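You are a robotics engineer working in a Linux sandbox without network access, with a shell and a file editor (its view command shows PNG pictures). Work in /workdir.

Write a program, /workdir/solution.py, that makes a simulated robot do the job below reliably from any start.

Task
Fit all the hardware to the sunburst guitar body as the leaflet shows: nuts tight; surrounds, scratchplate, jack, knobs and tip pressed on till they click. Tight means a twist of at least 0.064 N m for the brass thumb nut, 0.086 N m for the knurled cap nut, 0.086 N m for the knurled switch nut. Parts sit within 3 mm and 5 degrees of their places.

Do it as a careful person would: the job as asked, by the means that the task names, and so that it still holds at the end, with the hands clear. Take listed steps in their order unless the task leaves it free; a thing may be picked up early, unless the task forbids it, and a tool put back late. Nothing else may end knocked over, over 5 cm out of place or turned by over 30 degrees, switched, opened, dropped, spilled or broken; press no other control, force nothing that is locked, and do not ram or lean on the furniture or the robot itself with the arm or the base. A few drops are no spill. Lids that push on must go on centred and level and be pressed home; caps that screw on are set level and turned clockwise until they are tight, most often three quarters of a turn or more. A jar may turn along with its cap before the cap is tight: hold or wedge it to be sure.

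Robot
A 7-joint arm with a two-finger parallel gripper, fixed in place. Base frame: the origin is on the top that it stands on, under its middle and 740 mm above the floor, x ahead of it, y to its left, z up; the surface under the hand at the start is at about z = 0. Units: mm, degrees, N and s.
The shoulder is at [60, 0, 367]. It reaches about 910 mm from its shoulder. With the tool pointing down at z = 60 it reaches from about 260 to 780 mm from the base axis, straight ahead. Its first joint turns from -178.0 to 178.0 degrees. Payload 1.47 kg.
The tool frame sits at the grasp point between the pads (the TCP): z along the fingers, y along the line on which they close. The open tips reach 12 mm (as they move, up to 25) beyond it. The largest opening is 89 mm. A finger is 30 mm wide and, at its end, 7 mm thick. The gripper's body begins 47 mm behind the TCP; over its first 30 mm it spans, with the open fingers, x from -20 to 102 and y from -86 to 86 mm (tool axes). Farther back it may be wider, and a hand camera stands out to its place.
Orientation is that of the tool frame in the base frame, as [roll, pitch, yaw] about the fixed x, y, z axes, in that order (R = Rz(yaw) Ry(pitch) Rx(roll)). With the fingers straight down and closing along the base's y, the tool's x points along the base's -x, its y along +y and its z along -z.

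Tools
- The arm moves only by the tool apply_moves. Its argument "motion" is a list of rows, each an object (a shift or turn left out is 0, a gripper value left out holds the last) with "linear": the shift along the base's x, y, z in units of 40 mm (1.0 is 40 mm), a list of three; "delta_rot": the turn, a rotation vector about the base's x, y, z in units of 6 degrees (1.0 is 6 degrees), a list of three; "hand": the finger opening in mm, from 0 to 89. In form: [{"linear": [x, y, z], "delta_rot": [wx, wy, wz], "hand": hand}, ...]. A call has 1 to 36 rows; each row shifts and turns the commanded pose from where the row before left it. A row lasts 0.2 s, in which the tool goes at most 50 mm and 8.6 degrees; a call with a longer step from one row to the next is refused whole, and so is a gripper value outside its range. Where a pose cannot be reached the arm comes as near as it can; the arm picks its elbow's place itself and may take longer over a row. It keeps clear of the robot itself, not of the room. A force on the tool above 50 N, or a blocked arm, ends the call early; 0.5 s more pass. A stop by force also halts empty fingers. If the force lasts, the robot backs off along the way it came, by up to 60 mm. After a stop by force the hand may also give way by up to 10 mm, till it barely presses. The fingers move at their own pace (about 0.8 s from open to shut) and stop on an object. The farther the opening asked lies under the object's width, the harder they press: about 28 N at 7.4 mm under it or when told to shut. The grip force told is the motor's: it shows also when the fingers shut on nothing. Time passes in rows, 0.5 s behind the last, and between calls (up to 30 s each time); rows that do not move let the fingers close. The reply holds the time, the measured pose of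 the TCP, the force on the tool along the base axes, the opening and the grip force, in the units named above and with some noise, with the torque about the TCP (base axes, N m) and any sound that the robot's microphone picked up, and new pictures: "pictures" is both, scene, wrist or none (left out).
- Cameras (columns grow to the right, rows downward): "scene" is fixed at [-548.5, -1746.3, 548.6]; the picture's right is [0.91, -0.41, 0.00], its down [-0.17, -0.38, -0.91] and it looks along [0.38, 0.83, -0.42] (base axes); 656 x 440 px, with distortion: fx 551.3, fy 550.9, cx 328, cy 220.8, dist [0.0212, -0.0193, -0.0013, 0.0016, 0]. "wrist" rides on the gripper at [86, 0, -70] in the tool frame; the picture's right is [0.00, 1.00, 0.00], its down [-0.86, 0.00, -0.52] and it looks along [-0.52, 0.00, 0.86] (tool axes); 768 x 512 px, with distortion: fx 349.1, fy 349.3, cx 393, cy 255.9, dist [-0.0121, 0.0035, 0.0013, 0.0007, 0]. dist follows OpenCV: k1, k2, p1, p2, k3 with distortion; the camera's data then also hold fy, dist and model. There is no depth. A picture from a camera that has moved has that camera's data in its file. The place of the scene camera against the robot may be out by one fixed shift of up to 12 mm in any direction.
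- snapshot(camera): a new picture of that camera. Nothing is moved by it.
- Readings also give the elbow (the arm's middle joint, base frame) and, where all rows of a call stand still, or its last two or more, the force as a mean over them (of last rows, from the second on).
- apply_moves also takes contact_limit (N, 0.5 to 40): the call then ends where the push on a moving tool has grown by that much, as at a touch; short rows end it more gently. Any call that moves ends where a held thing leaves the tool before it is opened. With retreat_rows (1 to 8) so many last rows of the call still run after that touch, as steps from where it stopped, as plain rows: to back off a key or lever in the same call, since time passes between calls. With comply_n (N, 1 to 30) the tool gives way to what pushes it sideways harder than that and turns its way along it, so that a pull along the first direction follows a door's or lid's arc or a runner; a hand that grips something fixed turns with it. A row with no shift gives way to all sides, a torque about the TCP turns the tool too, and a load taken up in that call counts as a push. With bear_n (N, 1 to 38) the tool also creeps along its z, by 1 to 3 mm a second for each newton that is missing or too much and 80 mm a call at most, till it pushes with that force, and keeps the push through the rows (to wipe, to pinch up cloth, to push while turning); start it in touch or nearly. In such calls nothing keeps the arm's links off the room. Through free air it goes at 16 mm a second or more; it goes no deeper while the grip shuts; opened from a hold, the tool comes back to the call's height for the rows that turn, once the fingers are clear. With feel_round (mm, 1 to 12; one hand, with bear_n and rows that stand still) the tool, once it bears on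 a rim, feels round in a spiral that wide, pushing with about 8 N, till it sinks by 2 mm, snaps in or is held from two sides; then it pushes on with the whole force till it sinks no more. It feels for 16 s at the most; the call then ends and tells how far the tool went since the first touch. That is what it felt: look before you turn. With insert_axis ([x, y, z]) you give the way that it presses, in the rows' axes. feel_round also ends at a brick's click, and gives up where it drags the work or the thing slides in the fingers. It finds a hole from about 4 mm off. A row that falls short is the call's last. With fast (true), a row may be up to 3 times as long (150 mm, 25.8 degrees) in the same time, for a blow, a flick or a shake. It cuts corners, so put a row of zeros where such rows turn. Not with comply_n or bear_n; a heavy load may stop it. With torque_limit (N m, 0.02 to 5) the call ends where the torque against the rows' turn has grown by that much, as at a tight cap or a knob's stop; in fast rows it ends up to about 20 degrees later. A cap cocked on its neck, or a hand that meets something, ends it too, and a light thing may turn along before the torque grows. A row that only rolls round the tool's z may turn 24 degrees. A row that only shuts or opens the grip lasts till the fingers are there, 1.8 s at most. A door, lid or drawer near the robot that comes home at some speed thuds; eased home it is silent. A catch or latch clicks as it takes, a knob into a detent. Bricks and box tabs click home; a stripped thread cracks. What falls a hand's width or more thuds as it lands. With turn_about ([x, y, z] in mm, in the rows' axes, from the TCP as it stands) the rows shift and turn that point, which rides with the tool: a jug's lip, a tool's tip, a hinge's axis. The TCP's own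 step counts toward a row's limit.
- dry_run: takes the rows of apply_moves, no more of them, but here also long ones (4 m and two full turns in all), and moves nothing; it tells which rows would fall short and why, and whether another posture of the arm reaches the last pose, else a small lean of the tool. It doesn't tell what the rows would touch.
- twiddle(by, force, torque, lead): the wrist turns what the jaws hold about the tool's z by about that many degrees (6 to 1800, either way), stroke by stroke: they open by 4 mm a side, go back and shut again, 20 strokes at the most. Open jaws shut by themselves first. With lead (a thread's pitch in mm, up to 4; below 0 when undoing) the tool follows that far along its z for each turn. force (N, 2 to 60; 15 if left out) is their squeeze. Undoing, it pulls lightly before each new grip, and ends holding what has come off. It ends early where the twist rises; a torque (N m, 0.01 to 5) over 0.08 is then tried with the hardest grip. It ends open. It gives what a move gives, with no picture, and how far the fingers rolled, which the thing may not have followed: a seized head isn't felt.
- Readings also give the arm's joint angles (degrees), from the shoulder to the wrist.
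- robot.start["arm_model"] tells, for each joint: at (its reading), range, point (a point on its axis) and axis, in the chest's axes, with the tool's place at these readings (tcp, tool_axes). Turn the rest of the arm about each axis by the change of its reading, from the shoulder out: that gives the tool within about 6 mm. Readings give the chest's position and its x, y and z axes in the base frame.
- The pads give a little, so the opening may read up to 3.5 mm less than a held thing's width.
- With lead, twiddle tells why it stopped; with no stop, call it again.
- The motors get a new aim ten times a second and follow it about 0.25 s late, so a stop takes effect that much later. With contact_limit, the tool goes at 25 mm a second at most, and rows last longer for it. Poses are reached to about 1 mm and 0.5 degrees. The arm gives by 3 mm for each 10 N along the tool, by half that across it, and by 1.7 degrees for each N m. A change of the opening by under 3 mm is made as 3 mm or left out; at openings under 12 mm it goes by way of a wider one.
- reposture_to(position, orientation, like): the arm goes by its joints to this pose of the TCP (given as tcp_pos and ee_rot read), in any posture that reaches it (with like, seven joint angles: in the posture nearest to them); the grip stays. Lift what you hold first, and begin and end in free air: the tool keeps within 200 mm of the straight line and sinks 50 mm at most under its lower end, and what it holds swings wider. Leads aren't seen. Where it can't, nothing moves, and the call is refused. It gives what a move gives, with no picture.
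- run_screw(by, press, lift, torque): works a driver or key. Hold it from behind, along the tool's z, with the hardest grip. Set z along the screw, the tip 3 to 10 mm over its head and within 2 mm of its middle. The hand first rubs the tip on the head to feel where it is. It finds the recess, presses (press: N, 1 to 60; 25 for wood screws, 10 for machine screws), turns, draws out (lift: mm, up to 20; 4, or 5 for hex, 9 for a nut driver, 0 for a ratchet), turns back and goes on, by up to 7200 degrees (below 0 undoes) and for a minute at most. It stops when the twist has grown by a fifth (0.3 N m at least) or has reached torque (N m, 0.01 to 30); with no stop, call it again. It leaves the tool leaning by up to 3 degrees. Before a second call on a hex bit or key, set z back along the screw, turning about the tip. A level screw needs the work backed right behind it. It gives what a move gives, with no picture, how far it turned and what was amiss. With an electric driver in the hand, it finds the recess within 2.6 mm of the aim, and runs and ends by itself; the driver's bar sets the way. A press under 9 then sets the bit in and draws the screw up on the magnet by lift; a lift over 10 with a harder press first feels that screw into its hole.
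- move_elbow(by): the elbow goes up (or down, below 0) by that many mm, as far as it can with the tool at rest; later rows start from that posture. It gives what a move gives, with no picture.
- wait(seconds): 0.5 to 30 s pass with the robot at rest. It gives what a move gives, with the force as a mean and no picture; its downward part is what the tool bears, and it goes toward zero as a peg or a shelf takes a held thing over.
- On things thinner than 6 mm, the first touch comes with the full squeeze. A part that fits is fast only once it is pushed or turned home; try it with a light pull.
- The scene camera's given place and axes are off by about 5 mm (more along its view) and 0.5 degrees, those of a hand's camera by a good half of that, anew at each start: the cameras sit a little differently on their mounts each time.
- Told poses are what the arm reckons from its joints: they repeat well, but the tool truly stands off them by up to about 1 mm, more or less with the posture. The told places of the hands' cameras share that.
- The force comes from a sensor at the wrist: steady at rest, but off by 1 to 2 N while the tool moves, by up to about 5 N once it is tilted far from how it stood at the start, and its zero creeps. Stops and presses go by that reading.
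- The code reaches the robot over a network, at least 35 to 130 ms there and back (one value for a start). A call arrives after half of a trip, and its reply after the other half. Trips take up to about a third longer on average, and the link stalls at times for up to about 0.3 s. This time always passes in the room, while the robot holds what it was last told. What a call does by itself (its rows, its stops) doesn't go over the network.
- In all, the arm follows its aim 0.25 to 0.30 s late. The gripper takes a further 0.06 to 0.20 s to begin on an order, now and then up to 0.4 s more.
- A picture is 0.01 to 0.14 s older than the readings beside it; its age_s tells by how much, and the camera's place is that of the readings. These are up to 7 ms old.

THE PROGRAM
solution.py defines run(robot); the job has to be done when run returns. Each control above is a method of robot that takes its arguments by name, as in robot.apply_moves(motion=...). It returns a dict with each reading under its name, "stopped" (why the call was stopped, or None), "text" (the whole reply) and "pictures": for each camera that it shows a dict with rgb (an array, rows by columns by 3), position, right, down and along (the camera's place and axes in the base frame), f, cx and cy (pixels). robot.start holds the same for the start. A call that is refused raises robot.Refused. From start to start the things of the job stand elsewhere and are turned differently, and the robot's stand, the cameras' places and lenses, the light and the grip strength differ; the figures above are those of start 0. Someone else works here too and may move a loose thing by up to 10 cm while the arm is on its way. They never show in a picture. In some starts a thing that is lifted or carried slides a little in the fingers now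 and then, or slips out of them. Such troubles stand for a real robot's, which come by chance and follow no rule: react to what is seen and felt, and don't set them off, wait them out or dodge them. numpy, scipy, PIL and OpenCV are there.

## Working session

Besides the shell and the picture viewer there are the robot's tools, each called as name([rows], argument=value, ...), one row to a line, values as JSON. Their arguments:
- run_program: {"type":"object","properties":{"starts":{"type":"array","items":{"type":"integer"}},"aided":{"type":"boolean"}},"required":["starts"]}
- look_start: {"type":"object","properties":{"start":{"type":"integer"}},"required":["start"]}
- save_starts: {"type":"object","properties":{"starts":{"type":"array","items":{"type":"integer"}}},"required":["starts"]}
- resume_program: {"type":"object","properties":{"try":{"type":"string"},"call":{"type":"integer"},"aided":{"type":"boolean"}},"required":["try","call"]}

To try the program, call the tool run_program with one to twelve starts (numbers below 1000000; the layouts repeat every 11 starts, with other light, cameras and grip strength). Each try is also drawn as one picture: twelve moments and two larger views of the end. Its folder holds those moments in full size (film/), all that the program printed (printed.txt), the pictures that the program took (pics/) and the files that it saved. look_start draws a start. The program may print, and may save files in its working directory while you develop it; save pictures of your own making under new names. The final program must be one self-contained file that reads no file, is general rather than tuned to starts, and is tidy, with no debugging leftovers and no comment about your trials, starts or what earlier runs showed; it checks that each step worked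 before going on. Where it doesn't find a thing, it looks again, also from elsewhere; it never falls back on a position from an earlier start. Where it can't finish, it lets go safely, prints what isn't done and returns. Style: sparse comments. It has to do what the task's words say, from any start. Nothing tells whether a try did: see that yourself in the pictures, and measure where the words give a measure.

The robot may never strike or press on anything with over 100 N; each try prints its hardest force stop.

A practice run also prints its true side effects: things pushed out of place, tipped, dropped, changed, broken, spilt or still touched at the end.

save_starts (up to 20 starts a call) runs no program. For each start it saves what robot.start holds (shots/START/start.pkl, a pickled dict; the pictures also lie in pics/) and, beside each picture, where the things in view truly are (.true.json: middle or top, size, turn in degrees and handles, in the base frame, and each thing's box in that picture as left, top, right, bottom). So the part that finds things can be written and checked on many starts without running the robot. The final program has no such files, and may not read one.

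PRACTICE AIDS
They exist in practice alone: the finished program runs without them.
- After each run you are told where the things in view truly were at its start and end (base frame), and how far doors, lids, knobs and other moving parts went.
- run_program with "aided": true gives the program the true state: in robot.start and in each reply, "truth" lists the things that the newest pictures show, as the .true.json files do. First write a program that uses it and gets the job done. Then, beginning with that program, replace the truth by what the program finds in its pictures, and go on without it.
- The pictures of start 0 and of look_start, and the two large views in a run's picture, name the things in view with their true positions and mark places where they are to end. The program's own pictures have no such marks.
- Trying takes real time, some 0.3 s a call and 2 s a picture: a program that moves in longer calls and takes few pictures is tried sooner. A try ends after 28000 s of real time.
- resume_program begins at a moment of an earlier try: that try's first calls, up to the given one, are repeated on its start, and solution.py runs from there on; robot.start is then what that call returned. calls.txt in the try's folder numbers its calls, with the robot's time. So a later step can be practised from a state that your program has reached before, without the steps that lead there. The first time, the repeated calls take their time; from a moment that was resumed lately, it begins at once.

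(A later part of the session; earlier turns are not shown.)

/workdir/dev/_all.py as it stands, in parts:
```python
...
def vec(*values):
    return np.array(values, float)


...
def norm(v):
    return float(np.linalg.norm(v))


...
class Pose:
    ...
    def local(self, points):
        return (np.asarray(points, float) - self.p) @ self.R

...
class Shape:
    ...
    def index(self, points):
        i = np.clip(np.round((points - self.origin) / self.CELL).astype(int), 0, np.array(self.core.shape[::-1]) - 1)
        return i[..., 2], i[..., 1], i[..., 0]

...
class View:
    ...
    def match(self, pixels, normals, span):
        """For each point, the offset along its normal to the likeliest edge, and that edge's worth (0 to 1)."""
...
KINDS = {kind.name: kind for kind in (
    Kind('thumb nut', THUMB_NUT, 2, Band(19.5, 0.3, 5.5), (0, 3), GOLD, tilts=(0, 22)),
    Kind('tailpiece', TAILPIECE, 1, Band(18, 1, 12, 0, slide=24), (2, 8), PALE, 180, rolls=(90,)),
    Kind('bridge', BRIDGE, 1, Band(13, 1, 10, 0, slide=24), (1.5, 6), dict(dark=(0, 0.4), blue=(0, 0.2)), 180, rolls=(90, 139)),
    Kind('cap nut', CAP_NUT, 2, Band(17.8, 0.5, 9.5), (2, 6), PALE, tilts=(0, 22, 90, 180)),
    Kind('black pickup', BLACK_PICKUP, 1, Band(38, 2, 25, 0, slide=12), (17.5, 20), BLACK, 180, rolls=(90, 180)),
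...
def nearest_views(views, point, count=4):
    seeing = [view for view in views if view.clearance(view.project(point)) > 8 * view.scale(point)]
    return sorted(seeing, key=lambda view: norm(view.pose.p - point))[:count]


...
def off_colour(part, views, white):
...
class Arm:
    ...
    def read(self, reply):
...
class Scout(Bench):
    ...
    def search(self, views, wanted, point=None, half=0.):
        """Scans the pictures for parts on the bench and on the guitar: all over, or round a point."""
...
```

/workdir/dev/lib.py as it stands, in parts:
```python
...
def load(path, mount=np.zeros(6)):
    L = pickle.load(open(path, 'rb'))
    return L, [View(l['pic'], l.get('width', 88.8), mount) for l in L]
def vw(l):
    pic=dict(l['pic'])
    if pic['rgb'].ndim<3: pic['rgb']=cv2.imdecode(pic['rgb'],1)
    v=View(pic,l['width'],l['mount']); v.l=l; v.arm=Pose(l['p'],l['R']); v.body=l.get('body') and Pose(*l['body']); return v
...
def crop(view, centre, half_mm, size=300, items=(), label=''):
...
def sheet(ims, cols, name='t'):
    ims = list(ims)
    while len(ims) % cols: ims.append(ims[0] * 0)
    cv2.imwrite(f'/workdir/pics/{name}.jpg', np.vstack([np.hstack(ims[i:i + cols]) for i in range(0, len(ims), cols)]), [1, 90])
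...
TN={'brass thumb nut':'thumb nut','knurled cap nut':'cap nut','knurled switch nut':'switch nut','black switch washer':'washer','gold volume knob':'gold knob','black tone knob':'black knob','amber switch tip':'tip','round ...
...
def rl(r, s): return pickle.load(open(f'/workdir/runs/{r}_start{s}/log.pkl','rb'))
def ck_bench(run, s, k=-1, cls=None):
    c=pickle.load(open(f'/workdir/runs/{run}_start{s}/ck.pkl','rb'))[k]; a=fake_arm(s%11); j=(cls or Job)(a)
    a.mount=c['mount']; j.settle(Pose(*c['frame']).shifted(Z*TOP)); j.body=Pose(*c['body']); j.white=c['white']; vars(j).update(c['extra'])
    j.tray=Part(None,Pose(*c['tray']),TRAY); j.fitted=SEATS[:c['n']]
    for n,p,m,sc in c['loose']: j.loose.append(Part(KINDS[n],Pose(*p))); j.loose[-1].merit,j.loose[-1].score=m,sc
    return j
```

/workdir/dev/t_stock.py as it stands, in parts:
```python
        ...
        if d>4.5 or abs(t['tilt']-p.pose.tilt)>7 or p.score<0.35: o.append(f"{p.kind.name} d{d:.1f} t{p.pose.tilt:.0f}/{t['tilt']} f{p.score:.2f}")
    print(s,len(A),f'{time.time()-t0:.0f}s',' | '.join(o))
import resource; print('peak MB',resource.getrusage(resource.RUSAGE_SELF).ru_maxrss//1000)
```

```bash
cd /workdir; cat src/e_arm.py; cat dev/hooks.py; grep -n "^def \|^class \|    def " src/a_geom.py src/b_vision.py | cut -d: -f3- | tr -s ' ' | tr '\n' ';'
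```

```text
# ---------------------------------------------------------------- the arm

def pointing(yaw, lean=0.):
    """Fingers down, the camera on the side of that heading; a lean swings the tips to that side."""
    return turn(Z, yaw) @ turn(Y, -lean) @ np.diag([1., -1, -1])


def facing(R):
    """The heading and the lean that pointing would need to turn the tool so."""
    return heading(np.cross(Z, R[:, 1])), math.degrees(math.atan2(R[2, 0], -R[2, 2]))


def azimuth(point):
    return heading(point - SHOULDER)


def viewpoint(target, distance, yaw, slant):
    """The tool's pose from which the camera sees the target from that heading, so far off the vertical."""
    R = pointing(yaw, 31.2 - slant)
    return Pose(target - R @ (View.NOMINAL.p + View.NOMINAL.axis * distance), R)


def finger_boxes(width, shut=None):
    """Lower and upper corners of the blocks that one finger fills as it closes from width to shut."""
    shut = width if shut is None else shut
    tip, inner, outer = reach(min(max(shut, 18), width)), shut / 2, width / 2
    return vec([(-15, inner, tip - 20), (15, outer + 7, tip)], [(-15.5, inner, tip - 44), (15.5, outer + 13, tip - 16)])


def hand_boxes(width):
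    return vec([(-19, 0, -50), (19, width / 2 + 23, reach(width) - 42)], [(-22, 0, -80), (102, 50, -52)],
               [(-22, 0, -80), (22, min(86, width / 2 + 50), -40)], [(-40, 0, -150), (102, 55, -77)],
               [(-46, 0, -290), (46, 46, -150)])


def box_gap(points, boxes):
    """How far the nearest point lies outside the boxes and their mirror images; below zero, how deep inside."""
    if not len(points):
        return 99.
    q = np.array([points[:, 0], np.abs(points[:, 1]), points[:, 2]], np.float32)
    boxes = boxes.astype(np.float32)[..., None]
    out = np.maximum(boxes[:, 0] - q, q - boxes[:, 1])
    deepest = out.max(1).min()
    return float(deepest if deepest < 0 else np.sqrt((np.maximum(out, 0) ** 2).sum(1).min()))


def box_corners(boxes):
    corners = boxes[:, list(itertools.product((0, 1), repeat=3)), [0, 1, 2]].reshape(-1, 3)
    return np.vstack([corners, corners * [1, -1, 1]])


class Arm:
    def __init__(self, robot):
        self.robot, self.clicks, self.blocks, self.stalls = robot, 0, 0, 0
        self.read(robot.start)
        self.mount = np.zeros(6)
        model, chest = robot.start['arm_model'], vec(*robot.start['chest position'])
        self.home, self.limits = np.array(model['at']), np.array(model['range'])
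        self.pivots, self.axes = model['point'] + chest, unit(np.array(model['axis']))
        self.home_pose = Pose(model['tcp'] + chest, np.array(model['tool_axes']).T)

    def read(self, reply):
        self.reply = reply
        self.pose = Pose(reply['tcp_pos'], Rotation.from_euler('xyz', reply['ee_rot'], degrees=True).as_matrix())
        self.joints, self.width = np.array(reply['joint angles']), reply['width']
        self.force = np.array(reply.get('mean force', reply['wrist_force']))
        self.clicks += bool(re.search('heard:.*(snap|click)', reply.get('text', '')))
        self.blocks += 'blocked' in (reply.get('stopped') or '')
        self.stalls += bool(reply.get('stopped'))
        return reply

    def forward(self, joints):
        """The tool's pose, the joints' pivots and axes, and how the tool moves with each joint."""
        moved, pivots, axes = Pose(), [], []
        for pivot, axis, change in zip(self.pivots, self.axes, joints - self.home):
            pivots.append(moved(pivot))
            axes.append(moved.R @ axis)
            R = from_rotvec(axis * change)
            moved = moved @ Pose(pivot - R @ pivot, R)
        pose, pivots, axes = moved @ self.home_pose, np.array(pivots), np.array(axes)
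        return pose, pivots, axes, np.vstack([np.cross(axes, pose.p - pivots).T / 200, axes.T])

    def solve(self, pose, joints, elbow=None):
        """Joint angles near these for the pose, or None. Elbow is a direction, and how far along it the elbow should lie."""
        for count in range(0 if elbow else 8, 36):
            at, pivots, axes, slope = self.forward(joints)
            error = np.r_[(pose.p - at.p) / 200, cv2.Rodrigues(pose.R @ at.R.T)[0].ravel()]
            if count < 8:
                error = np.r_[error, (elbow[1] - (pivots[3] - SHOULDER) @ elbow[0]) / 200]
                slope = np.vstack([slope, np.cross(axes, pivots[3] - pivots) @ elbow[0] / 200 * (np.arange(7) < 3)])
            elif np.abs(error).max() < 2e-3:
                return joints
            step = slope.T @ np.linalg.solve(slope @ slope.T + 1e-3 * np.eye(len(error)), error)
            joints = np.clip(joints + np.degrees(step) / max(1, np.abs(step).max() / 0.4), *(self.limits + [4, -4]).T)
        return None

    def posture(self, pose, swing=0.):
        """Joint angles for the pose with the elbow up and so far to the right, and the forearm little twisted; or None."""
        side, bend = azimuth(pose.p - 200 * pose.axis), np.clip(swing / 2, -60, 60)
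        roll, found = np.clip(wrap(side - facing(pose.R)[0] + bend / 2), -170, 170), []
        for wrist in (55, -30):
            joints = self.solve(pose, vec(side - bend, 15 + abs(swing) / 10, bend, 120, -bend, wrist, roll), (turn(Z, side - 90) @ X, swing))
            if joints is not None and abs(joints[4]) < 125 and abs(joints[2]) < 50 + 0.7 * abs(swing):
                found.append(joints)
            if found and abs(found[-1][4]) < 80:
                break
        return min(found, key=lambda joints: abs(joints[4]), default=None)

    def links(self, joints):
        """The tool's pose and points along the middle of the arm."""
        pose, pivots, axes, _ = self.forward(joints)
        knots = vec(pivots[1], pivots[2], pivots[3], pivots[4] - 342 * axes[4], pivots[4], pivots[6] - 97 * axes[6])
        return pose, np.vstack([np.linspace(a, b, 2 + int(norm(b - a) / 40))[1:] for a, b in zip(knots, knots[1:])])

    @staticmethod
    def rows(start, poses, stride=45., swivel=8.4):
        rows = []
        for pose in poses:
            shift, spin = pose.p - start.p, rotvec(pose.R @ start.R.T)
            count = max(1, math.ceil(norm(shift) / stride), math.ceil(norm(spin) / swivel))
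            rows += [{'linear': (shift / count / 40).tolist(), 'delta_rot': (spin / count / 6).tolist()}
                     for _ in range(count)]
            start = pose
        return rows

    def move(self, *poses, stride=45., **options):
        """Goes through the poses in straight lines; tells whether it got to the last."""
        rows = self.rows(self.pose, poses, stride)
        for i in range(0, len(rows), 36):
            if self.read(self.robot.apply_moves(motion=rows[i:i + 36], **options))['stopped']:
                return False
        return norm(poses[-1].p - self.pose.p) + 2 * norm(rotvec(poses[-1].R @ self.pose.R.T)) < 8

    def rise(self, height):
        return self.move(self.pose.shifted(Z * height), stride=20)

    def lift(self, z, force=15.):
        """Goes straight up to that height, or till it meets something."""
        self.touch(self.pose.shifted(Z * max(z - self.pose.p[2], 0)), force, 5)

    def haul(self, step):
        """Shifts the tool against a load, under which it lags behind its aim, and ends relaxed."""
        start, sent, way = self.pose.p, 0., unit(step)
        for _ in range(6):
            rest = min((start + step - self.pose.p) @ way, norm(step) + 25 - sent)
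            if rest > 2:
                self.move(self.pose.shifted(way * rest), stride=5, contact_limit=36)
                sent = (self.pose.p - start) @ way if self.reply['stopped'] else sent + rest
                if norm(self.force) > 26:
                    return
        self.move(self.pose.shifted(self.pose.p - start - way * sent), stride=6)

    def hand(self, opening):
        self.read(self.robot.apply_moves(motion=[{'hand': float(np.clip(opening, 0, 89))}]))

    def touch(self, goal, force=4., stride=2.):
        """Goes slowly to the goal, or till it meets something."""
        return self.move(goal, stride=stride, contact_limit=force)

    def feel(self):
        """Feels round under the tool for a way further down."""
        self.read(self.robot.apply_moves(motion=[{}] * 3, bear_n=8, feel_round=4, insert_axis=[0, 0, -1]))

    def grind(self, force, *angles):
        """Turns the tool to each of these angles in turn while it bears down with that force."""
        self.move(*[Pose(self.pose.p, turn(Z, a) @ self.pose.R) for a in angles], bear_n=force)

    def twist(self, degrees, pitch, torque):
        """Turns a nut clockwise; tells whether it came tight."""
        return 'twist' in (self.read(self.robot.twiddle(by=degrees, force=15, lead=pitch, torque=torque))['stopped'] or '')

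    def jump(self, joints, pose):
        """Goes by the joints to a pose that these angles reach."""
        try:
            reply = self.robot.reposture_to(position=pose.p.tolist(), like=joints.tolist(),
                                            orientation=Rotation.from_matrix(pose.R).as_euler('xyz', degrees=True).tolist())
        except self.robot.Refused:
            return False
        return not self.read(reply)['stopped']

    def look(self):
        """A picture with the arm at rest."""
        picture = self.read(self.robot.apply_moves(motion=[{}], pictures='wrist'))['pictures']['wrist']
        return View(picture, self.width, self.mount)

# ---- development hooks
import pickle, time, traceback, sys, os, functools
np.set_printoptions(suppress=True, precision=1, linewidth=190)
LOG = []; TAG = ['']; JOB = [None]; CALLS = [0]
_out = open('out.txt', 'w'); _raw = open('raw.txt', 'w')
def say(*a):
    print(*a, file=_out, flush=True); print('##', *a, file=_raw, flush=True)
_look = Arm.look
def look(self):
    v = _look(self); j = JOB[0]
    pic = dict(self.reply['pictures']['wrist'])
    LOG.append(dict(tag=TAG[0], pic=pic, width=self.width, q=self.joints, p=self.pose.p, R=self.pose.R, truth=self.reply.get('truth'), mount=self.mount.copy(), time=self.reply['time'],
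                    body=j and j.body and (j.body.p, j.body.R), held=j and j.held and (j.held.kind.name, j.held.pose.p, j.held.pose.R), n=j and len(j.fitted)))
    v.index = len(LOG) - 1
    pic['rgb'] = cv2.imencode('.png', pic['rgb'])[1]
    return v
Arm.look = look
def save(): pickle.dump(LOG, open('log.pkl', 'wb'))
class Spy:
    def __init__(s, r): s.r, s.start, s.Refused = r, r.start, r.Refused
    def __getattr__(s, n):
        f = getattr(s.r, n)
        def g(**k):
            CALLS[0] += n != 'dry_run'
            try: r = f(**k)
            except s.Refused as e: print(CALLS[0], n, 'REFUSED', e, file=_raw); raise
            m = k.get('motion', []); o = {a: b for a, b in k.items() if a not in ('motion', 'like', 'orientation', 'position')}
            d = sum((np.array(x.get('linear', [0, 0, 0])) * 40 for x in m), np.zeros(3))
            t = ' ; '.join(l for l in r['text'].split('\n') if not re.match(r'(time|tcp_pos|ee_rot|wrist_force|moment|width|grasp_force|joint angles|elbow|chest|mean force|truth|picture|New pic|joints allow)', l))
            t = t.replace('the force on the tool changed by as much as was asked', 'CONTACT'); t = re.sub('; the commanded pose [^;]*|stops so far[^;]*;?', '', t)
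            if 'tcp_pos' in r:
                b = JOB[0] and JOB[0].body; p = b.local(r['tcp_pos']) if b else vec(*r['tcp_pos'])
                print(CALLS[0], f"t{r['time']:.0f}", n[:5], len(m), d if d.any() else '', m[0].get('hand', '') if m else '', o or '', '->', p, vec(*r['ee_rot']), 'F', vec(*r['wrist_force']), 'Mz', r['moment'][2], 'w', r['width'], t[:300], np.round(r['joint angles']).astype(int), file=_raw, flush=True)
            else: print(CALLS[0], n, t[:200], file=_raw, flush=True)
            return r
        return g
def state(j):
    P = lambda p: p and (p.p, p.R)
    return dict(mount=j.arm.mount, frame=P(j.frame), body=P(j.body), tray=j.tray and P(j.tray.pose), white=j.white, n=len(j.fitted), extra={k: v for k, v in vars(j).items() if isinstance(v, (int, float))},
                loose=[(p.kind.name, P(p.pose), p.merit, p.score) for p in j.loose], time=j.arm.reply['time'])
def restore(j, s):
    j.arm.mount = s['mount']; j.settle(Pose(*s['frame']).shifted(Z * TOP)); j.body = Pose(*s['body']); j.white = s['white']; vars(j).update(s['extra'])
    j.tray = Part(None, Pose(*s['tray']), TRAY); j.fitted = SEATS[:s['n']]
    for n, p, m, sc in s['loose']:
        j.loose.append(Part(KINDS[n], Pose(*p))); j.loose[-1].merit, j.loose[-1].score = m, sc
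CK = []
def checkpoint(j):
    CK.append(state(j)); pickle.dump(CK, open('ck.pkl', 'wb')); say(f'CK n={len(j.fitted)} t={CK[-1]["time"]} call={CALLS[0]} real={time.time() - T0:.0f} cpu={time.process_time():.0f}')
def resume(j, robot):
    import glob
    for f in sorted(glob.glob('/workdir/runs/*/ck.pkl'))[::-1]:
        for s in pickle.load(open(f, 'rb')):
            if abs(s['time'] - robot.start['time']) < 0.06: restore(j, s); say('resumed', f, s['n']); return True
    raise RuntimeError('no checkpoint at %s' % robot.start['time'])
TN={'brass thumb nut':'thumb nut','knurled cap nut':'cap nut','knurled switch nut':'switch nut','black switch washer':'washer','gold volume knob':'gold knob','black tone knob':'black knob','amber switch tip':'tip','round jack cup':'jack','guitar bridge':'bridge','guitar tailpiece':'tailpiece','nickel humbucker':'nickel pickup','black humbucker':'black pickup','cream pickup surround':'surround','blue block battery':'battery','cream scratchplate':'scratchplate'}
def tr(j, kind, c):
    T = [t for t in (LOG[-1]['truth'] or []) if TN.get(t['name']) == kind.name] if LOG else []
    if not T: return ''
    t = min(T, key=lambda t: norm(vec(*t['centre']) - c))
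    return f"[true-est {(vec(*t['centre']) - c) @ j.body.R} t{t.get('tilt')}]"
def spy(cls, name, after):
    f = getattr(cls, name)
    @functools.wraps(f)
    def g(j, *a, **k):
        old = TAG[0]; TAG[0] = name
        try: r = f(j, *a, **k)
        except (Setback, GiveUp) as e:
            if not hasattr(e, 'said'): e.said = 1; say(f'  !! {name} t{j.arm.reply["time"]:.0f} v{len(LOG)-1}:', e)
            raise
        finally: TAG[0] = old
        m = after(j, r, *a, **k)
        if m: say(f'  {name}', m)
        return r
    setattr(cls, name, g)
spy(Scout, 'inspect', lambda j, r, p: f'v{len(LOG)-1} {p.kind.name} ' + (f'{"" if r.kind is r.kind.upright else "ROLL%d" % r.kind.upright.toppled.index(r.kind)} {j.frame.local(r.centre)} t{r.pose.tilt:.0f} s{r.score:.2f} {tr(j, r.kind, r.centre)}' if r else 'GONE'))
spy(Scout, 'take_stock', lambda j, r, *a: f'{len(j.loose)} missing {[k.name for k in j.missing()]}')
spy(Scout, 'look_about', lambda j, r, p, h: f'v{len(LOG)-1} {j.frame.local(p)} missing {[k.name for k in j.missing()]}')
spy(Scout, 'spot_guitar', lambda j, r: f'{j.frame.local(j.body.p)} {wrap(j.body.yaw - j.frame.yaw):.1f}')
spy(Handler, 'take', lambda j, r, p, g, w: f'{p.kind.name} lean {facing(w.goal.R)[1]:.0f}>{g.lean:.0f} roll {wrap(facing(w.goal.R)[0]-azimuth(w.goal.p)):.0f} bite {g.bite:.1f} w{j.arm.width} miss {j.held.pose.p - g.tool.inv().p}')
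spy(Handler, 'lay', lambda j, r, l: f'{j.frame.local(j.loose[-1].centre)} t{j.loose[-1].pose.tilt:.0f}')
spy(Fitter, 'aim', lambda j, r, s, sp: f'v{len(LOG)-1} held {j.held.pose.p} t{(j.arm.pose @ j.held.pose).tilt:.1f} s{j.held.score:.2f} {tr(j, s.kind, j.arm.pose(j.held.centre))} body {j.frame.local(j.body.p)[:2]} {wrap(j.body.yaw - j.frame.yaw):.2f} s{j.sighted:.2f}')
spy(Fitter, 'insert', lambda j, r, s, w: f'off {(j.arm.pose.p - r.p) @ j.body.R} F{j.arm.force} clicks {j.arm.clicks}')
spy(Fitter, 'screw', lambda j, r, s, h: f'{r} off {(j.arm.pose.p - h.p) @ j.body.R}')
spy(Fitter, 'press', lambda j, r, s, *a: f'clicks {j.arm.clicks} stages {STAGES}')
STAGES = []
_touch = Arm.touch
def touch(a, g, f=4., st=2.):
    r = _touch(a, g, f, st)
    if TAG[0] != 'press': STAGES.clear()
    else: STAGES.append((round(float(f)), round(float(a.pose.p[2] - TOP - reach(a.width)), 1), a.clicks))
    return r
Arm.touch = touch
spy(Fitter, 'regrip', lambda j, r, s, w, h, z: f'{z:.1f}')
spy(Fitter, 'gap', lambda j, r, s, *a: f'v{len(LOG)-1} {r and round(r, 1)} {tr(j, s.kind, (j.body @ s.place)(s.kind.shape.centre))}')
spy(Job, 'drag', lambda j, r, d: f'{d:.0f} {r} dragged {j.dragged:.1f}')
spy(Job, 'make_room', lambda *a: '')
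spy(Fitter, 'mount', lambda *a: '')
spy(Fitter, 'start_thread', lambda j, r: f'{r}')
spy(Handler, 'leave', lambda *a: '')
def guarded(f):
    def run(robot):
        t = time.time()
        if 'arm_model' not in robot.start:
            robot.start['arm_model'] = pickle.load(open('/workdir/shots/0/start.pkl', 'rb'))['arm_model']
        try: f(Spy(robot))
        except Exception: say(traceback.format_exc()); print('CRASH', traceback.format_exc()[-200:])
        say('real time', round(time.time() - t)); save()
    return run

_fit_next = Job.fit_next
def fit_next(j):
    say('==', SEATS[len(j.fitted)].kind.name); _fit_next(j); checkpoint(j)
Job.fit_next = fit_next
_look2 = Arm.look
MAXT = [4000]; T0 = time.time()
def look2(a):
    if a.reply['time'] > MAXT[0]: raise RuntimeError('dev time limit')
    return _look2(a)
Arm.look = look2
_init = Job.__init__
def init(j, arm): _init(j, arm); JOB[0] = j
Job.__init__ = init
_work = Job.work
def work(j):
    if j.arm.robot.start['time'] > 5:
        resume(j, j.arm.robot); j.find_guitar = lambda: 0; j.take_stock = lambda *a: vars(j).pop('take_stock')
    _work(j)
Job.work = work
_stock = Scout.take_stock
def stock(j, *a):
    _stock(j, *a)
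    if not CK and not j.fitted: checkpoint(j)
Scout.take_stock = stock
_print = print

spy(Bench, 'untwist', lambda j, r: f'{j.arm.joints}')
START = int(re.search(r'start(\d+)', os.getcwd()).group(1))
spy(Fitter, 'rediscover', lambda j, r, s: r and f'{r[0]:.1f}')
class GiveUp(Exception):;class Setback(Exception):;class OutOfReach(Setback):;def vec(*values):;def unit(v):;def norm(v):;def turn(axis, degrees):;def rotvec(R):;def from_rotvec(degrees):;def wrap(degrees, period=360):;def heading(v):;def angle(a, b):;def swing(a, b):;class Pose:; def __init__(self, p=(0, 0, 0), R=np.eye(3)):; def __matmul__(self, other):; def __call__(self, points):; def inv(self):; def local(self, points):; def shifted(self, d):; def nudged(self, step):; def axis(self):; def yaw(self):; def tilt(self):;def flat(x, y, z, yaw=0.):;def circle(r, x=0., y=0.):;def box(dx, dy, x=0., y=0., r=0.):;def resample(outline, spacing):;def within(points, outline):;def inside(outline, spacing):;def level(points, z):;def prism(z0, z1, outline, spacing):;class Shape:; def __init__(self, solids, hollows=(), lines=(), cone=None, spacing=2.):; def some(self, cells):; def index(self, points):; def holds(self, points):; def covers(self, points):; def edges(self, eye):;class Rolled:; def __init__(self, shape, R):; def holds(self, points):; def covers(self, points):; def edges(self, eye):;class Group:; def __init__(self, members):; def edges(self, eye):;def reach(width):;def finger_blocks(width):;class View:; def __init__(self, picture, width, mount):; def calibrate(self, mount, mask=True):; def project(self, points):; def clearance(self, pixels):; def scale(self, point):; def sample(self, pixels, image=None):; def outline(self, shape, pose, others=()):; def match(self, pixels, normals, span):;def fit(shape, pose, views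, spans=(6, 4, 3, 2, 2), free=np.eye(6), others=(), stiffness=(0.05,) * 6):;
```

```bash
cd /workdir; grep -v '^  aim\|^  insert\|^  press\|^  spot' runs/035_start49/out.txt | cut -c1-135 | awk '/^== jack/{f=1} f' | head -90
```

```text
== jack
  inspect v102 jack  [509.6  70.4  11. ] t0 s0.45 [true-est [0.5 0.8 0. ] t0]
  INJECTED drop jack [509.1  70.7  91. ] 17.3
  !! leave t778 v103: the part has left the fingers
  look_about v109 [509.3  70.5   0. ] missing ['jack', 'scratchplate']
== jack
  take_stock 19 missing []
  inspect v140 jack GONE
  look_about v144 [262.1 -91.3  10.6] missing ['jack']
  take_stock 19 missing []
  inspect v164 jack GONE
  look_about v168 [262.4 -92.8  11.1] missing []
  inspect v173 jack GONE
  look_about v177 [260.  -74.2  13. ] missing ['jack']
  untwist [ 93.5   6.9   3.5 145.3  -1.6  11.6   1.2]
  take_stock 19 missing []
  inspect v204 jack GONE
  look_about v208 [259.5 -70.9  11.3] missing ['jack']
  take_stock 18 missing ['jack']
  look_about v227 [ 0.   0.1 45. ] missing ['jack']
  take_stock 18 missing ['jack']
  look_about v257 [ 0.   0.1 45. ] missing []
  !! mount t1645 v257: the jack is not to be seen
  !! SKIP the jack is not to be seen
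== battery
  inspect v260 nickel pickup  [-259.2  -38.8   12.7] t0 s0.39 [true-est [0.9 0.1 0.3] t0]
  take nickel pickup lean 0>0 roll -27 bite 8.2 w37.9 miss [-0.3  0.  -0.4]
  lay [ 449.6 -329.5   13.1] t0
  inspect v264 jack GONE
  !! drag t1747 v264: a part has moved
== battery
  !! drag t1789 v269: the guitar did not slide
== battery
  !! drag t1830 v274: the guitar did not slide
== battery
  !! drag t1871 v279: the guitar did not slide
== battery
  !! drag t1912 v284: the guitar did not slide
== battery
  !! drag t1954 v289: the guitar did not slide
== battery
  !! drag t1995 v294: the guitar did not slide
  !! SKIP the guitar did not slide
== scratchplate
  !! drag t2025 v297: the guitar did not slide
== scratchplate
  !! drag t2067 v302: the guitar did not slide
== scratchplate
  !! drag t2110 v307: the guitar did not slide
== scratchplate
  !! drag t2153 v312: the guitar did not slide
== scratchplate
  !! drag t2195 v317: the guitar did not slide
== scratchplate
  !! drag t2237 v322: the guitar did not slide
== scratchplate
  !! drag t2279 v327: the guitar did not slide
  !! SKIP the guitar did not slide
== washer
  inspect v330 washer  [420.5   9.3  15.2] t15 s0.63 [true-est [ 0.2  0.  -0.2] t14]
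  INJECTED drop washer [420.3   7.6  91.8] 24.0
  !! leave t2312 v331: the part has left the fingers
  look_about v337 [420.6   9.6   0. ] missing []
== washer
  inspect v340 washer  [402.1  16.   11.2] t0 s0.69 [true-est [ 0.3  0.5 -0.2] t180]
  !! take t2371 v341: the fingers missed the washer
== washer
  inspect v346 washer GONE
  look_about v350 [402.   16.   11.2] missing []
  inspect v353 washer  [403.7  16.9  11.2] t0 s0.66 [true-est [ 0.8  0.3 -0.2] t180]
  take washer lean 12>0 roll -22 bite 1.6 w30.5 miss [ 0.5  0.  -1. ]
  gap v357 1.0 [true-est [ 0.2  0.6 -0.2] t180]
CK n=5 t=2459.5 call=1056 real=2688 cpu=918
== switch nut
  inspect v360 switch nut  [362.1   8.7  13.8] t0 s0.67 [true-est [0.6 0.9 0.2] t0]
  take switch nut lean 0>0 roll -27 bite 5.8 w19.7 miss [ 0.7  0.  -0.2]
  INJECTED drop switch nut [ 503.1 -210.    83.3] 11.5
  !! lay t2501 v361: the part has left the fingers
  look_about v367 [ 504.7 -197.7    0. ] missing []
== switch nut
  inspect v370 switch nut  [ 504.8 -187.6    3.8] t0 s0.59 [true-est [0.6 0.7 0.2] t0]
  take switch nut lean 0>0 roll -2 bite 5.9 w19.9 miss [0.2 0.  0.3]
  start_thread True
  screw True off [-0.1  0.8 -1. ]
  gap v374 0.1 [true-est [ 0.6  0.1 -0.2] t0]
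CK n=6 t=2790.1 call=1156 real=3078 cpu=933
== gold knob
  inspect v377 gold knob  [304.5  -2.8  17.5] t0 s0.65 [true-est [ 0.2 -0.1  0.5] t0]
  take gold knob lean 0>0 roll 41 bite 7.8 w24.7 miss [ 0.3  0.  -0.5]
  INJECTED drop gold knob [364.5 -33.8 137.2] 16.8
```

```bash
cd /workdir; grep -v '^  aim\|^  insert\|^  press\|^  spot' runs/035_start52/out.txt | cut -c1-135 | awk '/^== jack/{f=1} f' | head -120
```

```text
== jack
  inspect v100 jack  [274.  148.1  11. ] t0 s0.36 [true-est [0.7 2.  0. ] t0]
  take jack lean 0>0 roll -0 bite 6.2 w25.6 miss [-0.1  0.  -0.2]
  INJECTED drop jack [267.  118.9 117.9] 17.6
  !! insert t642 v101: the part has left the fingers
  look_about v107 [266.6 119.6   0. ] missing ['jack']
== jack
  gap v110 -5.7 [true-est [455.8 216.2 -32.7] t60]
  rediscover -5.7
  regrip -5.7
  gap v114 -5.1 [true-est [456.2 215.8 -32.7] t60]
  regrip -5.1
  gap v118 -5.2 [true-est [456.1 215.3 -32.7] t60]
  regrip -5.2
  gap v122 -5.3 [true-est [456.2 215.2 -32.7] t60]
  regrip -5.3
  gap v126 -5.2 [true-est [456.4 214.9 -32.7] t60]
CK n=2 t=848.8 call=419 real=879 cpu=151
== battery
  inspect v129 nickel pickup GONE
  !! drag t865 v129: a part has moved
== battery
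  !! drag t874 v131: the fingers have no room at the surround
== battery
  !! drag t892 v133: the fingers have no room at the surround
== battery
  !! drag t909 v135: the fingers have no room at the surround
== battery
  !! drag t927 v137: the fingers have no room at the surround
== battery
  !! drag t944 v139: the fingers have no room at the surround
== battery
  !! drag t961 v141: the fingers have no room at the surround
  !! SKIP the fingers have no room at the surround
== scratchplate
  !! drag t961 v141: the fingers have no room at the surround
== scratchplate
  !! drag t984 v143: the fingers have no room at the surround
== scratchplate
  !! drag t1001 v145: the fingers have no room at the surround
== scratchplate
  !! drag t1019 v147: the fingers have no room at the surround
== scratchplate
  !! drag t1037 v149: the fingers have no room at the surround
== scratchplate
  !! drag t1055 v151: the fingers have no room at the surround
== scratchplate
  !! drag t1073 v153: the fingers have no room at the surround
  !! SKIP the fingers have no room at the surround
== washer
  inspect v156 washer  [420.9 -19.8  18.2] t0 s0.54 [true-est [ 0.4  1.  -0.2] t0]
  take washer lean 12>0 roll -1 bite 3.9 w31.6 miss [-0.5  0.  -1. ]
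  INJECTED drop washer [268.6  73.6 126.1] 23.2
  !! insert t1114 v157: the part has left the fingers
  look_about v163 [266.3  65.6   0. ] missing ['nickel pickup']
== washer
  inspect v166 washer  [248.7  38.9   1.2] t0 s0.59 [true-est [ 0.4  1.4 -0.2] t0]
  take washer lean 12>0 roll -14 bite 1.6 w30.8 miss [ 0.4  0.  -1.7]
  gap v170 1.0 [true-est [-0.1  0.9 -0.2] t0]
CK n=5 t=1199.7 call=549 real=1239 cpu=280
== switch nut
  inspect v173 switch nut  [317.1 -20.5  20.8] t0 s0.53 [true-est [0.2 1.8 0.2] t0]
  take switch nut lean 0>0 roll 0 bite 5.9 w19.6 miss [0.6 0.  0.4]
  INJECTED drop switch nut [147.4  78.  133.6] 11.6
  !! insert t1236 v174: the part has left the fingers
  look_about v180 [148.4  78.    0. ] missing []
== switch nut
  inspect v183 switch nut  [156.1  57.9  48.8] t0 s0.49 [true-est [-0.5  1.6  1.2] t9]
  take switch nut lean 0>0 roll 14 bite 4.4 w20.0 miss [-0.   0.  -0.1]
  screw True off [ 0.2 -0.3 -0.9]
  gap v187 0.4 [true-est [ 0.4  1.  -0.2] t0]
CK n=6 t=1528.2 call=642 real=1579 cpu=300
== gold knob
  inspect v190 gold knob  [457.5 -19.7   7.5] t0 s0.55 [true-est [0.5 1.1 0.5] t0]
  take gold knob lean 0>0 roll -41 bite 7.8 w24.4 miss [ 0.5  0.  -0.4]
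  INJECTED drop gold knob [489.   45.4  86.8] 16.4
  !! lay t1569 v191: the part has left the fingers
  look_about v197 [483.2  41.4   0. ] missing []
== gold knob
  inspect v202 gold knob  [477.2  69.4  12.5] t88 s0.42 [true-est [ 0.1  1.2 -0.5] t87]
  take gold knob lean 53>-34 roll 20 bite 5.3 w24.8 miss [ 0.3  0.  -0.1]
  lay [509.9 170.    9.7] t1
  inspect v206 gold knob  [510.2 169.5   7.5] t0 s0.51 [true-est [0.5 1.7 0.5] t0]
  take gold knob lean 0>0 roll -7 bite 10.0 w24.8 miss [0.  0.  0.1]
  gap v210 -0.0 [true-est [-1.5  0.3  0.2] t0]
CK n=7 t=1733.0 call=749 real=1767 cpu=324
== gold knob
  inspect v213 gold knob  [385.8 192.8   7.5] t0 s0.49 [true-est [0.3 1.7 0.5] t0]
  take gold knob lean 0>0 roll -80 bite 10.0 w24.8 miss [ 0.7  0.  -0.4]
  INJECTED drop gold knob [389.9 138.6 123.7] 16.8
  !! insert t1770 v214: the part has left the fingers
  look_about v220 [389.7 138.6   0. ] missing []
== gold knob
  inspect v225 gold knob  [371.2 199.8  12.3] t89 s0.49 [true-est [-0.7  1.7 -0.3] t90]
  !! take t1845 v226: the fingers met something above the gold knob
== gold knob
  inspect v233 gold knob  [370.9 199.8  12.4] t89 s0.49 [true-est [-0.4  1.7 -0.4] t90]
  take gold knob lean 64>-25 roll -5 bite 5.9 w24.8 miss [-4.1  0.  -0.6]
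  lay [510.2 169.5   9.4] t0
  inspect v237 gold knob  [511.2 168.    7.5] t0 s0.55 [true-est [-0.5  1.8  0.5] t0]
  take gold knob lean 0>0 roll -7 bite 10.0 w24.4 miss [-0.6  0.   0.1]
  gap v241 -0.2 [true-est [-1.2  1.   0.2] t0]
CK n=8 t=2000.8 call=885 real=1996 cpu=358
== black knob
  inspect v244 black knob  [480.1  90.6   7.5] t0 s0.57 [true-est [0.7 1.9 0.5] t0]
  INJECTED drop black knob [480.3  90.6  83.9] 16.8
  !! leave t2033 v245: the part has left the fingers
  look_about v251 [481.1  90.3   0. ] missing []
== black knob
  inspect v254 black knob  [572.1 137.6   7.5] t180 s0.63 [true-est [0.3 2.2 0.5] t180]
  take black knob lean -20>70 roll -60 bite 6.1 w24.4 miss [-0.1  0.  -0.5]
  lay [269.4 190.7  16.4] t90
  inspect v260 black knob  [273.5 186.7  12.5] t88 s0.57 [true-est [ 0.2  2.3 -0.5] t90]
  take black knob lean -2>-2 roll -93 bite 6.0 w24.8 miss [ 0.2  0.  -0.2]
  lay [510.3  89.7  12.1] t88
  inspect v266 black knob  [511.4  87.3  12.4] t89 s0.51 [true-est [ 0.5  1.2 -0.4] t90]
  take black knob lean -24>65 roll -89 bite 5.1 w24.0 miss [0.3 0.  0.3]
  lay [510.  170.5   8.7] t0
  inspect v270 black knob  [510.4 169.1   7.5] t0 s0.59 [true-est [0.2 2.1 0.5] t0]
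  take black knob lean 0>0 roll -7 bite 10.0 w24.8 miss [-0.4  0.  -1.1]
```

```bash
cd /workdir; cat > /tmp/v3.py <<'E'
exec(open('/workdir/dev/lib.py').read())
ims=[]
for s,rng in ((49,range(103,111)),(52,range(102,110))):
    L=rl('035',s); j=ck_bench('035',s,0)
    for i in rng:
        T=[t for t in (L[i]['truth'] or []) if TN.get(t['name'])=='jack']
        print(s,i,L[i]['tag'],[(j.frame.local(vec(*t['centre'])).round(0),t['tilt']) for t in T])
        if T: ims.append(crop(vw(L[i]),vec(*T[0]['centre']),35,250,label=f"{s} v{i} t{T[0]['tilt']}"))
L=rl('035',49); j=ck_bench('035',49,0)
for i in range(110,260):
    T=[t for t in (L[i]['truth'] or []) if TN.get(t['name'])=='jack']
    if T: print(i,L[i]['tag'],j.frame.local(vec(*T[0]['centre'])).round(0),T[0]['tilt'],round(norm(vw(L[i]).pose.p-T[0]['centre'])),end='; ')
sheet(ims[:18],6)
E
python3 /tmp/v3.py
```

```text
49 103 take []
49 104 spot_guitar []
49 105 spot_guitar []
49 106 look_about []
49 107 look_about []
49 108 look_about [(array([513.,  50.,  10.]), 60)]
49 109 look_about [(array([513.,  50.,  10.]), 60)]
49 110 take_stock [(array([513.,  50.,  10.]), 60)]
52 102 spot_guitar [(array([299., 163.,  10.]), 60)]
52 103 spot_guitar [(array([299., 163.,  10.]), 60)]
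52 104 look_about [(array([299., 163.,  10.]), 60)]
52 105 look_about [(array([299., 163.,  10.]), 60)]
52 106 look_about [(array([299., 163.,  10.]), 60)]
52 107 look_about [(array([299., 163.,  10.]), 60)]
52 108 rediscover [(array([299., 163.,  10.]), 60)]
52 109 rediscover [(array([299., 163.,  10.]), 60)]
110 take_stock [513.  50.  10.] 60 477; 111 take_stock [513.  50.  10.] 60 479; 112 take_stock [513.  50.  10.] 60 370; 113 take_stock [513.  50.  10.] 60 305; 115 take_stock [513.  50.  10.] 60 283; 119 take_stock [513.  50.  10.] 60 370; 122 take_stock [513.  50.  10.] 60 357; 123 take_stock [513.  50.  10.] 60 821; 125 take_stock [513.  50.  10.] 60 955; 134 take_stock [513.  50.  10.] 60 249; 135 take_stock [513.  50.  10.] 60 275; 136 inspect [513.  50.  10.] 60 286; 138 inspect [513.  50.  10.] 60 336; 143 look_about [513.  50.  10.] 60 344; 145 take_stock [513.  50.  10.] 60 378; 146 take_stock [513.  50.  10.] 60 384; 147 take_stock [513.  50.  10.] 60 297; 158 take_stock [513.  50.  10.] 60 250; 159 take_stock [513.  50.  10.] 60 274; 160 inspect [513.  50.  10.] 60 286; 162 inspect [513.  50.  10.] 60 336; 167 look_about [513.  50.  10.] 60 343; 169 inspect [513.  50.  10.] 60 254; 170 inspect [513.  50.  10.] 60 268; 171 inspect [513.  50.  10.] 60 340; 176 look_about [513.  50.  10.] 60 350; 178 take_stock [513.  50.  10.] 60 443; 179 take_stock [513.  50.  10.] 60 461; 180 take_stock [513.  50.  10.] 60 305; 181 take_stock [513.  50.  10.] 60 300; 185 take_stock [513.  50.  10.] 60 349; 186 take_stock [513.  50.  10.] 60 345; 188 take_stock [513.  50.  10.] 60 405; 190 take_stock [513.  50.  10.] 60 911; 198 take_stock [513.  50.  10.] 60 249; 199 take_stock [513.  50.  10.] 60 274; 200 inspect [513.  50.  10.] 60 251; 201 inspect [513.  50.  10.] 60 267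; 202 inspect [513.  50.  10.] 60 339; 207 look_about [513.  50.  10.] 60 351; 209 take_stock [513.  50.  10.] 60 399; 210 take_stock [513.  50.  10.] 60 334; 211 take_stock [513.  50.  10.] 60 283; 213 take_stock [513.  50.  10.] 60 283; 214 take_stock [513.  50.  10.] 60 319; 222 take_stock [513.  50.  10.] 60 249; 223 take_stock [513.  50.  10.] 60 274; 227 look_about [513.  50.  10.] 60 745; 236 take_stock [513.  50.  10.] 60 955; 238 take_stock [513.  50.  10.] 60 821; 239 take_stock [513.  50.  10.] 60 357; 242 take_stock [513.  50.  10.] 60 370; 248 take_stock [513.  50.  10.] 60 305; 249 take_stock [513.  50.  10.] 60 369; 250 take_stock [513.  50.  10.] 60 479; 251 take_stock [513.  50.  10.] 60 476; 252 take_stock [513.  50.  10.] 60 249; 253 take_stock [513.  50.  10.] 60 274; 257 look_about [513.  50.  10.] 60 744; 
```

View /workdir/pics/t.jpg

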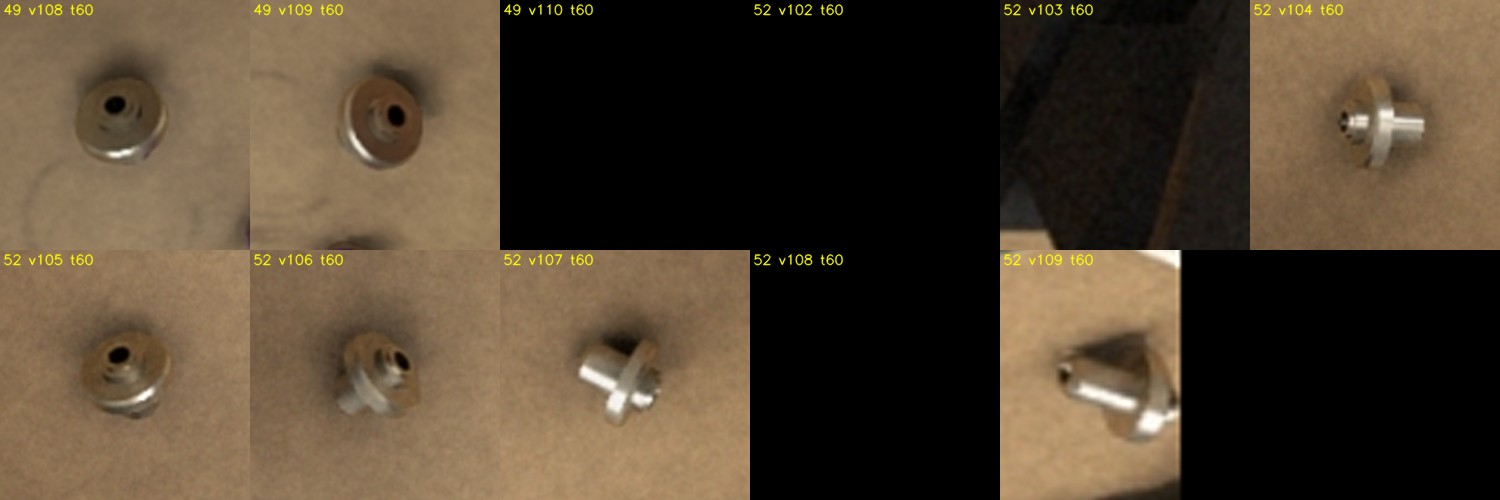

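```bash
cd /workdir; sed -n '/^def within/,/^def inside/p' src/a_geom.py; sed -n '/^class Rolled/,/^class Group/p' src/a_geom.py; grep -h 'look_about' runs/03[1-5]_start*/out.txt | wc -l; for f in runs/03[1-5]_start*/out.txt; do grep -B1 'left the fingers\|is stuck' $f | grep -v INJECTED | grep -c '!!' | tr '\n' ' '; echo -n "$(echo $f | cut -d/ -f2): "; grep -A3 'left the fingers' $f | grep -c look_about; done | grep -v '^0' | tr '\n' ';'
```

```text
def within(points, outline):
    contour = outline.astype(np.float32)
    return np.array([cv2.pointPolygonTest(contour, (p[0], p[1]), False) > 0 for p in points], bool)


def inside(outline, spacing):
class Rolled:
    """A shape turned over onto another face, with the origin amid that face."""
    MARCH = Shape.MARCH

    def __init__(self, shape, R):
        self.shape, self.spacing, self.radius = shape, shape.spacing, shape.radius
        self.pose = Pose(-R @ shape.centre * [1, 1, 0] - Z * (shape.points @ R[2]).min(), R)
        self.points, self.skin, self.bulk, self.flesh = map(self.pose, (shape.points, shape.skin, shape.bulk, shape.flesh))
        self.low, self.high, self.centre = self.points.min(0), self.points.max(0), self.pose(shape.centre)

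    def holds(self, points):
        return self.shape.holds(self.pose.local(points))

    def covers(self, points):
        return self.shape.covers(self.pose.local(points))

    def edges(self, eye):
        points, tangents = self.shape.edges(self.pose.local(eye))
        return self.pose(points), tangents @ self.pose.R.T


class Group:
97
1 031_start7: 1;3 032_start23: 3;2 032_start29: 2;1 033_start1: 1;1 034_start35: 1;2 034_start36: 2;1 034_start41: 0;5 034_start42: 5;3 035_start44: 3;9 035_start47: 9;6 035_start49: 6;1 035_start50: 1;8 035_start52: 8;1 035_start53: 1;
```

```bash
cd /workdir; cat > dev/t_lost.py <<'E'
"replays every look_about after a drop, and the inspects of fallen parts"
exec(open('/workdir/dev/lib.py').read())
import re as _re, sys
RUNS=sys.argv[2:] or ['031_start7','032_start23','032_start29','033_start0','033_start5','033_start8','033_start11','034_start35','034_start36','034_start42','035_start44','035_start47','035_start49','035_start50','035_start52','035_start53']
for r in RUNS:
    run,s=r.split('_start'); s=int(s)
    try: L=rl(run,s); CKS=pickle.load(open(f'/workdir/runs/{r}/ck.pkl','rb'))
    except Exception as e: print(r,'no log'); continue
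    last=None; k=-1; lostflag=False
    for l in open(f'/workdir/runs/{r}/out.txt'):
        if l.startswith('CK'): k+=1
        m=_re.match(r'  inspect v\d+ ([a-z ]+?) +(ROLL.)? *\[',l)
        if m: last=m[1]
        if 'left the fingers' in l or 'INJ' in l: lostflag=True
        m=_re.match(r'  look_about v(\d+) \[(.*?)\]',l)
        if not(m and lostflag): continue
        lostflag=False
        if not _re.search(sys.argv[1],last): continue
        i=int(m[1]); E=[e for e in L[i-3:i+1] if e['tag']=='look_about']; K=KINDS[last]
        j=ck_bench(run,s,k); j.body=Pose(*E[0]['body']); point=j.frame(np.array(m[2].split(),float))
        TR={}
        for e in L[i-5:i+4]:
            for t in e['truth'] or []:
                if t['name'] in TN: TR[t['name'],tuple(np.round(vec(*t['centre'])/6))]=t
        TR=list(TR.values()); V=[vw(e) for e in E]
        j.loose=[p for p in j.loose if any(TN[t['name']]==p.kind.name and norm(p.centre-t['centre'])<6 for t in TR) or (p.kind is not K and norm(p.centre-point)>200)]
        T=[t for t in TR if TN[t['name']]==K.name and not any(p.kind is K and norm(p.centre-t['centre'])<6 for p in j.loose) and not any(q.kind is K and norm(j.body(q.place.p)[:2]-t['centre'][:2])<4 for q in j.fitted)]
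        T.sort(key=lambda t:norm(point-t['centre']))
        j.fallen=(K,); t0=time.time(); F=j.search(V,[K],point,130)
        tt=T and f"true {j.frame.local(vec(*T[0]['centre'])).round()} t{T[0]['tilt']} d{norm((point-T[0]['centre'])[:2]):.0f}"
        ff=F and f"found err {norm(F[0].centre-T[0]['centre']) if T else -1:.0f} t{F[0].pose.tilt:.0f} {'R%d'%K.toppled.index(F[0].kind) if F[0].kind is not K else ''} s{F[0].score:.2f} m{F[0].merit:.2f} c{off_colour(F[0],nearest_views(V,F[0].centre),j.white):.2f}"
        print(r,i,K.name,tt,ff,f'{time.time()-t0:.0f}s',flush=True)
E
export OMP_NUM_THREADS=1; (python3 dev/t_lost.py . 031_start7 032_start23 032_start29 033_start0 033_start5 033_start8 033_start11 034_start35 034_start36 034_start42 > /tmp/l1.txt 2>&1 &); python3 dev/t_lost.py . 035_start44 035_start47 035_start49 035_start50 035_start52 035_start53 > /tmp/l2.txt 2>&1; sleep 20; cat /tmp/l1.txt /tmp/l2.txt
```

```text
031_start7 51 nickel pickup true [-148. -274.   19.] t90 d5 found err 2 t2 R0 s0.42 m1.25 c0.00 11s
032_start23 182 washer true [ 410. -206.    1.] t0 d18 found err 1 t0  s0.77 m2.90 c0.00 1s
032_start23 192 washer true [297. -46.  11.] t0 d151 found err 1 t0  s0.62 m2.15 c0.00 1s
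032_start23 249 tip true [258. 131.   6.] t90 d25 found err 1 t89  s0.46 m0.91 c0.00 5s
032_start29 97 black pickup true [-226. -271.   13.] t0 d51 found err 1 t1  s0.52 m2.40 c0.00 15s
032_start29 177 gold knob true [425. 197.  12.] t87 d217 [] 5s
033_start0 44 black pickup true [-214. -200.   13.] t0 d52 found err 1 t3  s0.49 m2.15 c0.00 10s
033_start0 61 nickel pickup [] found err -1 t3 R1 s0.54 m1.92 c0.00 7s
033_start5 43 nickel pickup true [ 433. -251.   13.] t0 d76 found err 2 t2 R1 s0.49 m1.64 c0.00 3s
033_start5 146 black pickup true [ 408. -308.   13.] t0 d24 found err 1 t0  s0.59 m2.91 c0.00 4s
033_start8 47 tailpiece true [ 229. -290.    7.] t0 d203 [] 5s
033_start11 44 bridge true [ 429. -289.    7.] t90 d40 found err 2 t2 R0 s0.65 m2.80 c0.00 3s
034_start35 134 surround true [-127. -258.    4.] t0 d3 found err 1 t0  s0.72 m3.84 c0.00 8s
034_start36 103 nickel pickup true [-270.  -40.   13.] t0 d26 found err 1 t1  s0.43 m1.48 c0.00 11s
034_start36 120 nickel pickup [] found err -1 t1 R0 s0.23 m0.19 c0.00 6s
034_start42 52 thumb nut true [537. -44.   3.] t0 d120 found err 1 t0  s0.67 m2.00 c0.00 1s
034_start42 76 bridge true [325. 284.   7.] t90 d73 found err 4 t3 R0 s0.62 m2.42 c0.00 10s
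034_start42 90 bridge true [ 467. -267.    7.] t90 d0 found err 1 t1 R0 s0.66 m2.88 c0.00 3s
034_start42 104 bridge true [ 412. -260.    7.] t90 d51 found err 2 t5 R0 s0.57 m2.45 c0.00 3s
034_start42 283 surround true [ 8. -3. 54.] t13 d8 found err 4 t4 R0 s0.48 m2.00 c0.00 9s
035_start44 80 cap nut true [515. -31.   9.] t90 d116 found err 2 t86  s0.44 m0.54 c0.00 4s
035_start44 124 surround true [-406. -191.    4.] t0 d6 found err 1 t0  s0.74 m3.91 c0.00 2s
035_start44 200 battery true [317.  92.   9.] t180 d14 found err 2 t1  s0.68 m2.63 c0.00 2s
035_start47 41 thumb nut true [ 468. -162.    3.] t0 d25 found err 2 t0  s0.69 m2.06 c0.01 1s
035_start47 58 thumb nut true [361. 177.   3.] t0 d112 found err 2 t0  s0.67 m2.01 c0.00 3s
035_start47 79 tailpiece true [239.  38.   8.] t4 d16 found err 2 t5  s0.61 m2.49 c0.00 8s
035_start47 96 bridge true [ 411. -306.    7.] t90 d97 found err 2 t2 R0 s0.61 m2.72 c0.00 3s
035_start47 119 cap nut true [398. -61.  16.] t0 d6 found err 2 t0  s0.54 m1.49 c0.00 2s
035_start47 136 cap nut true [ 361. -113.   16.] t0 d42 found err 2 t0  s0.51 m1.36 c0.00 3s
035_start47 153 black pickup true [-386. -104.   19.] t90 d400 found err 401 t1 R1 s0.65 m1.86 c0.16 10s
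035_start47 203 nickel pickup true [-227.    3.   15.] t3 d729 found err 649 t1 R0 s0.27 m0.46 c0.00 6s
035_start47 223 surround true [-241. -146.    4.] t180 d282 [] 12s
035_start49 43 tailpiece true [361. 317.   7.] t0 d82 found err 177 t17 R0 s0.68 m2.87 c0.00 2s
035_start49 109 jack true [513.  50.  10.] t60 d21 [] 4s
035_start49 337 washer true [402.  17.  11.] t180 d20 found err 1 t0  s0.68 m2.47 c0.00 1s
035_start49 367 switch nut true [ 505. -187.    4.] t0 d11 found err 1 t0  s0.76 m2.55 c0.00 1s
035_start49 384 gold knob true [397.  34.  22.] t90 d75 found err 1 t87  s0.58 m1.58 c0.00 3s
035_start49 403 gold knob true [352.  17.  23.] t133 d48 found err 1 t17  s0.28 m0.28 c0.00 6s
035_start50 75 bridge true [ 454. -241.    7.] t180 d10 found err 1 t2  s0.61 m2.62 c0.00 3s
035_start52 43 tailpiece true [ 394. -103.   20.] t25 d29 found err 3 t5 R0 s0.44 m1.40 c0.00 2s
035_start52 107 jack true [299. 163.  10.] t60 d54 [] 8s
035_start52 163 washer true [249.  40.   1.] t0 d31 found err 2 t0  s0.71 m2.61 c0.00 3s
035_start52 180 switch nut true [156.  60.  50.] t9 d20 found err 2 t0  s0.59 m1.08 c0.15 4s
035_start52 197 gold knob true [477.  71.  12.] t87 d30 found err 2 t84  s0.56 m1.48 c0.00 1s
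035_start52 220 gold knob true [371. 202.  12.] t90 d66 found err 1 t90  s0.51 m1.26 c0.00 3s
035_start52 251 black knob true [572. 140.   8.] t180 d104 found err 2 t180  s0.70 m2.17 c0.00 1s
035_start52 310 tip true [570.   5.   9.] t158 d124 found err 4 t180  s0.35 m0.47 c0.00 2s
035_start53 41 thumb nut true [340.   8.  13.] t180 d35 found err 1 t0  s0.71 m2.17 c0.00 2s
```

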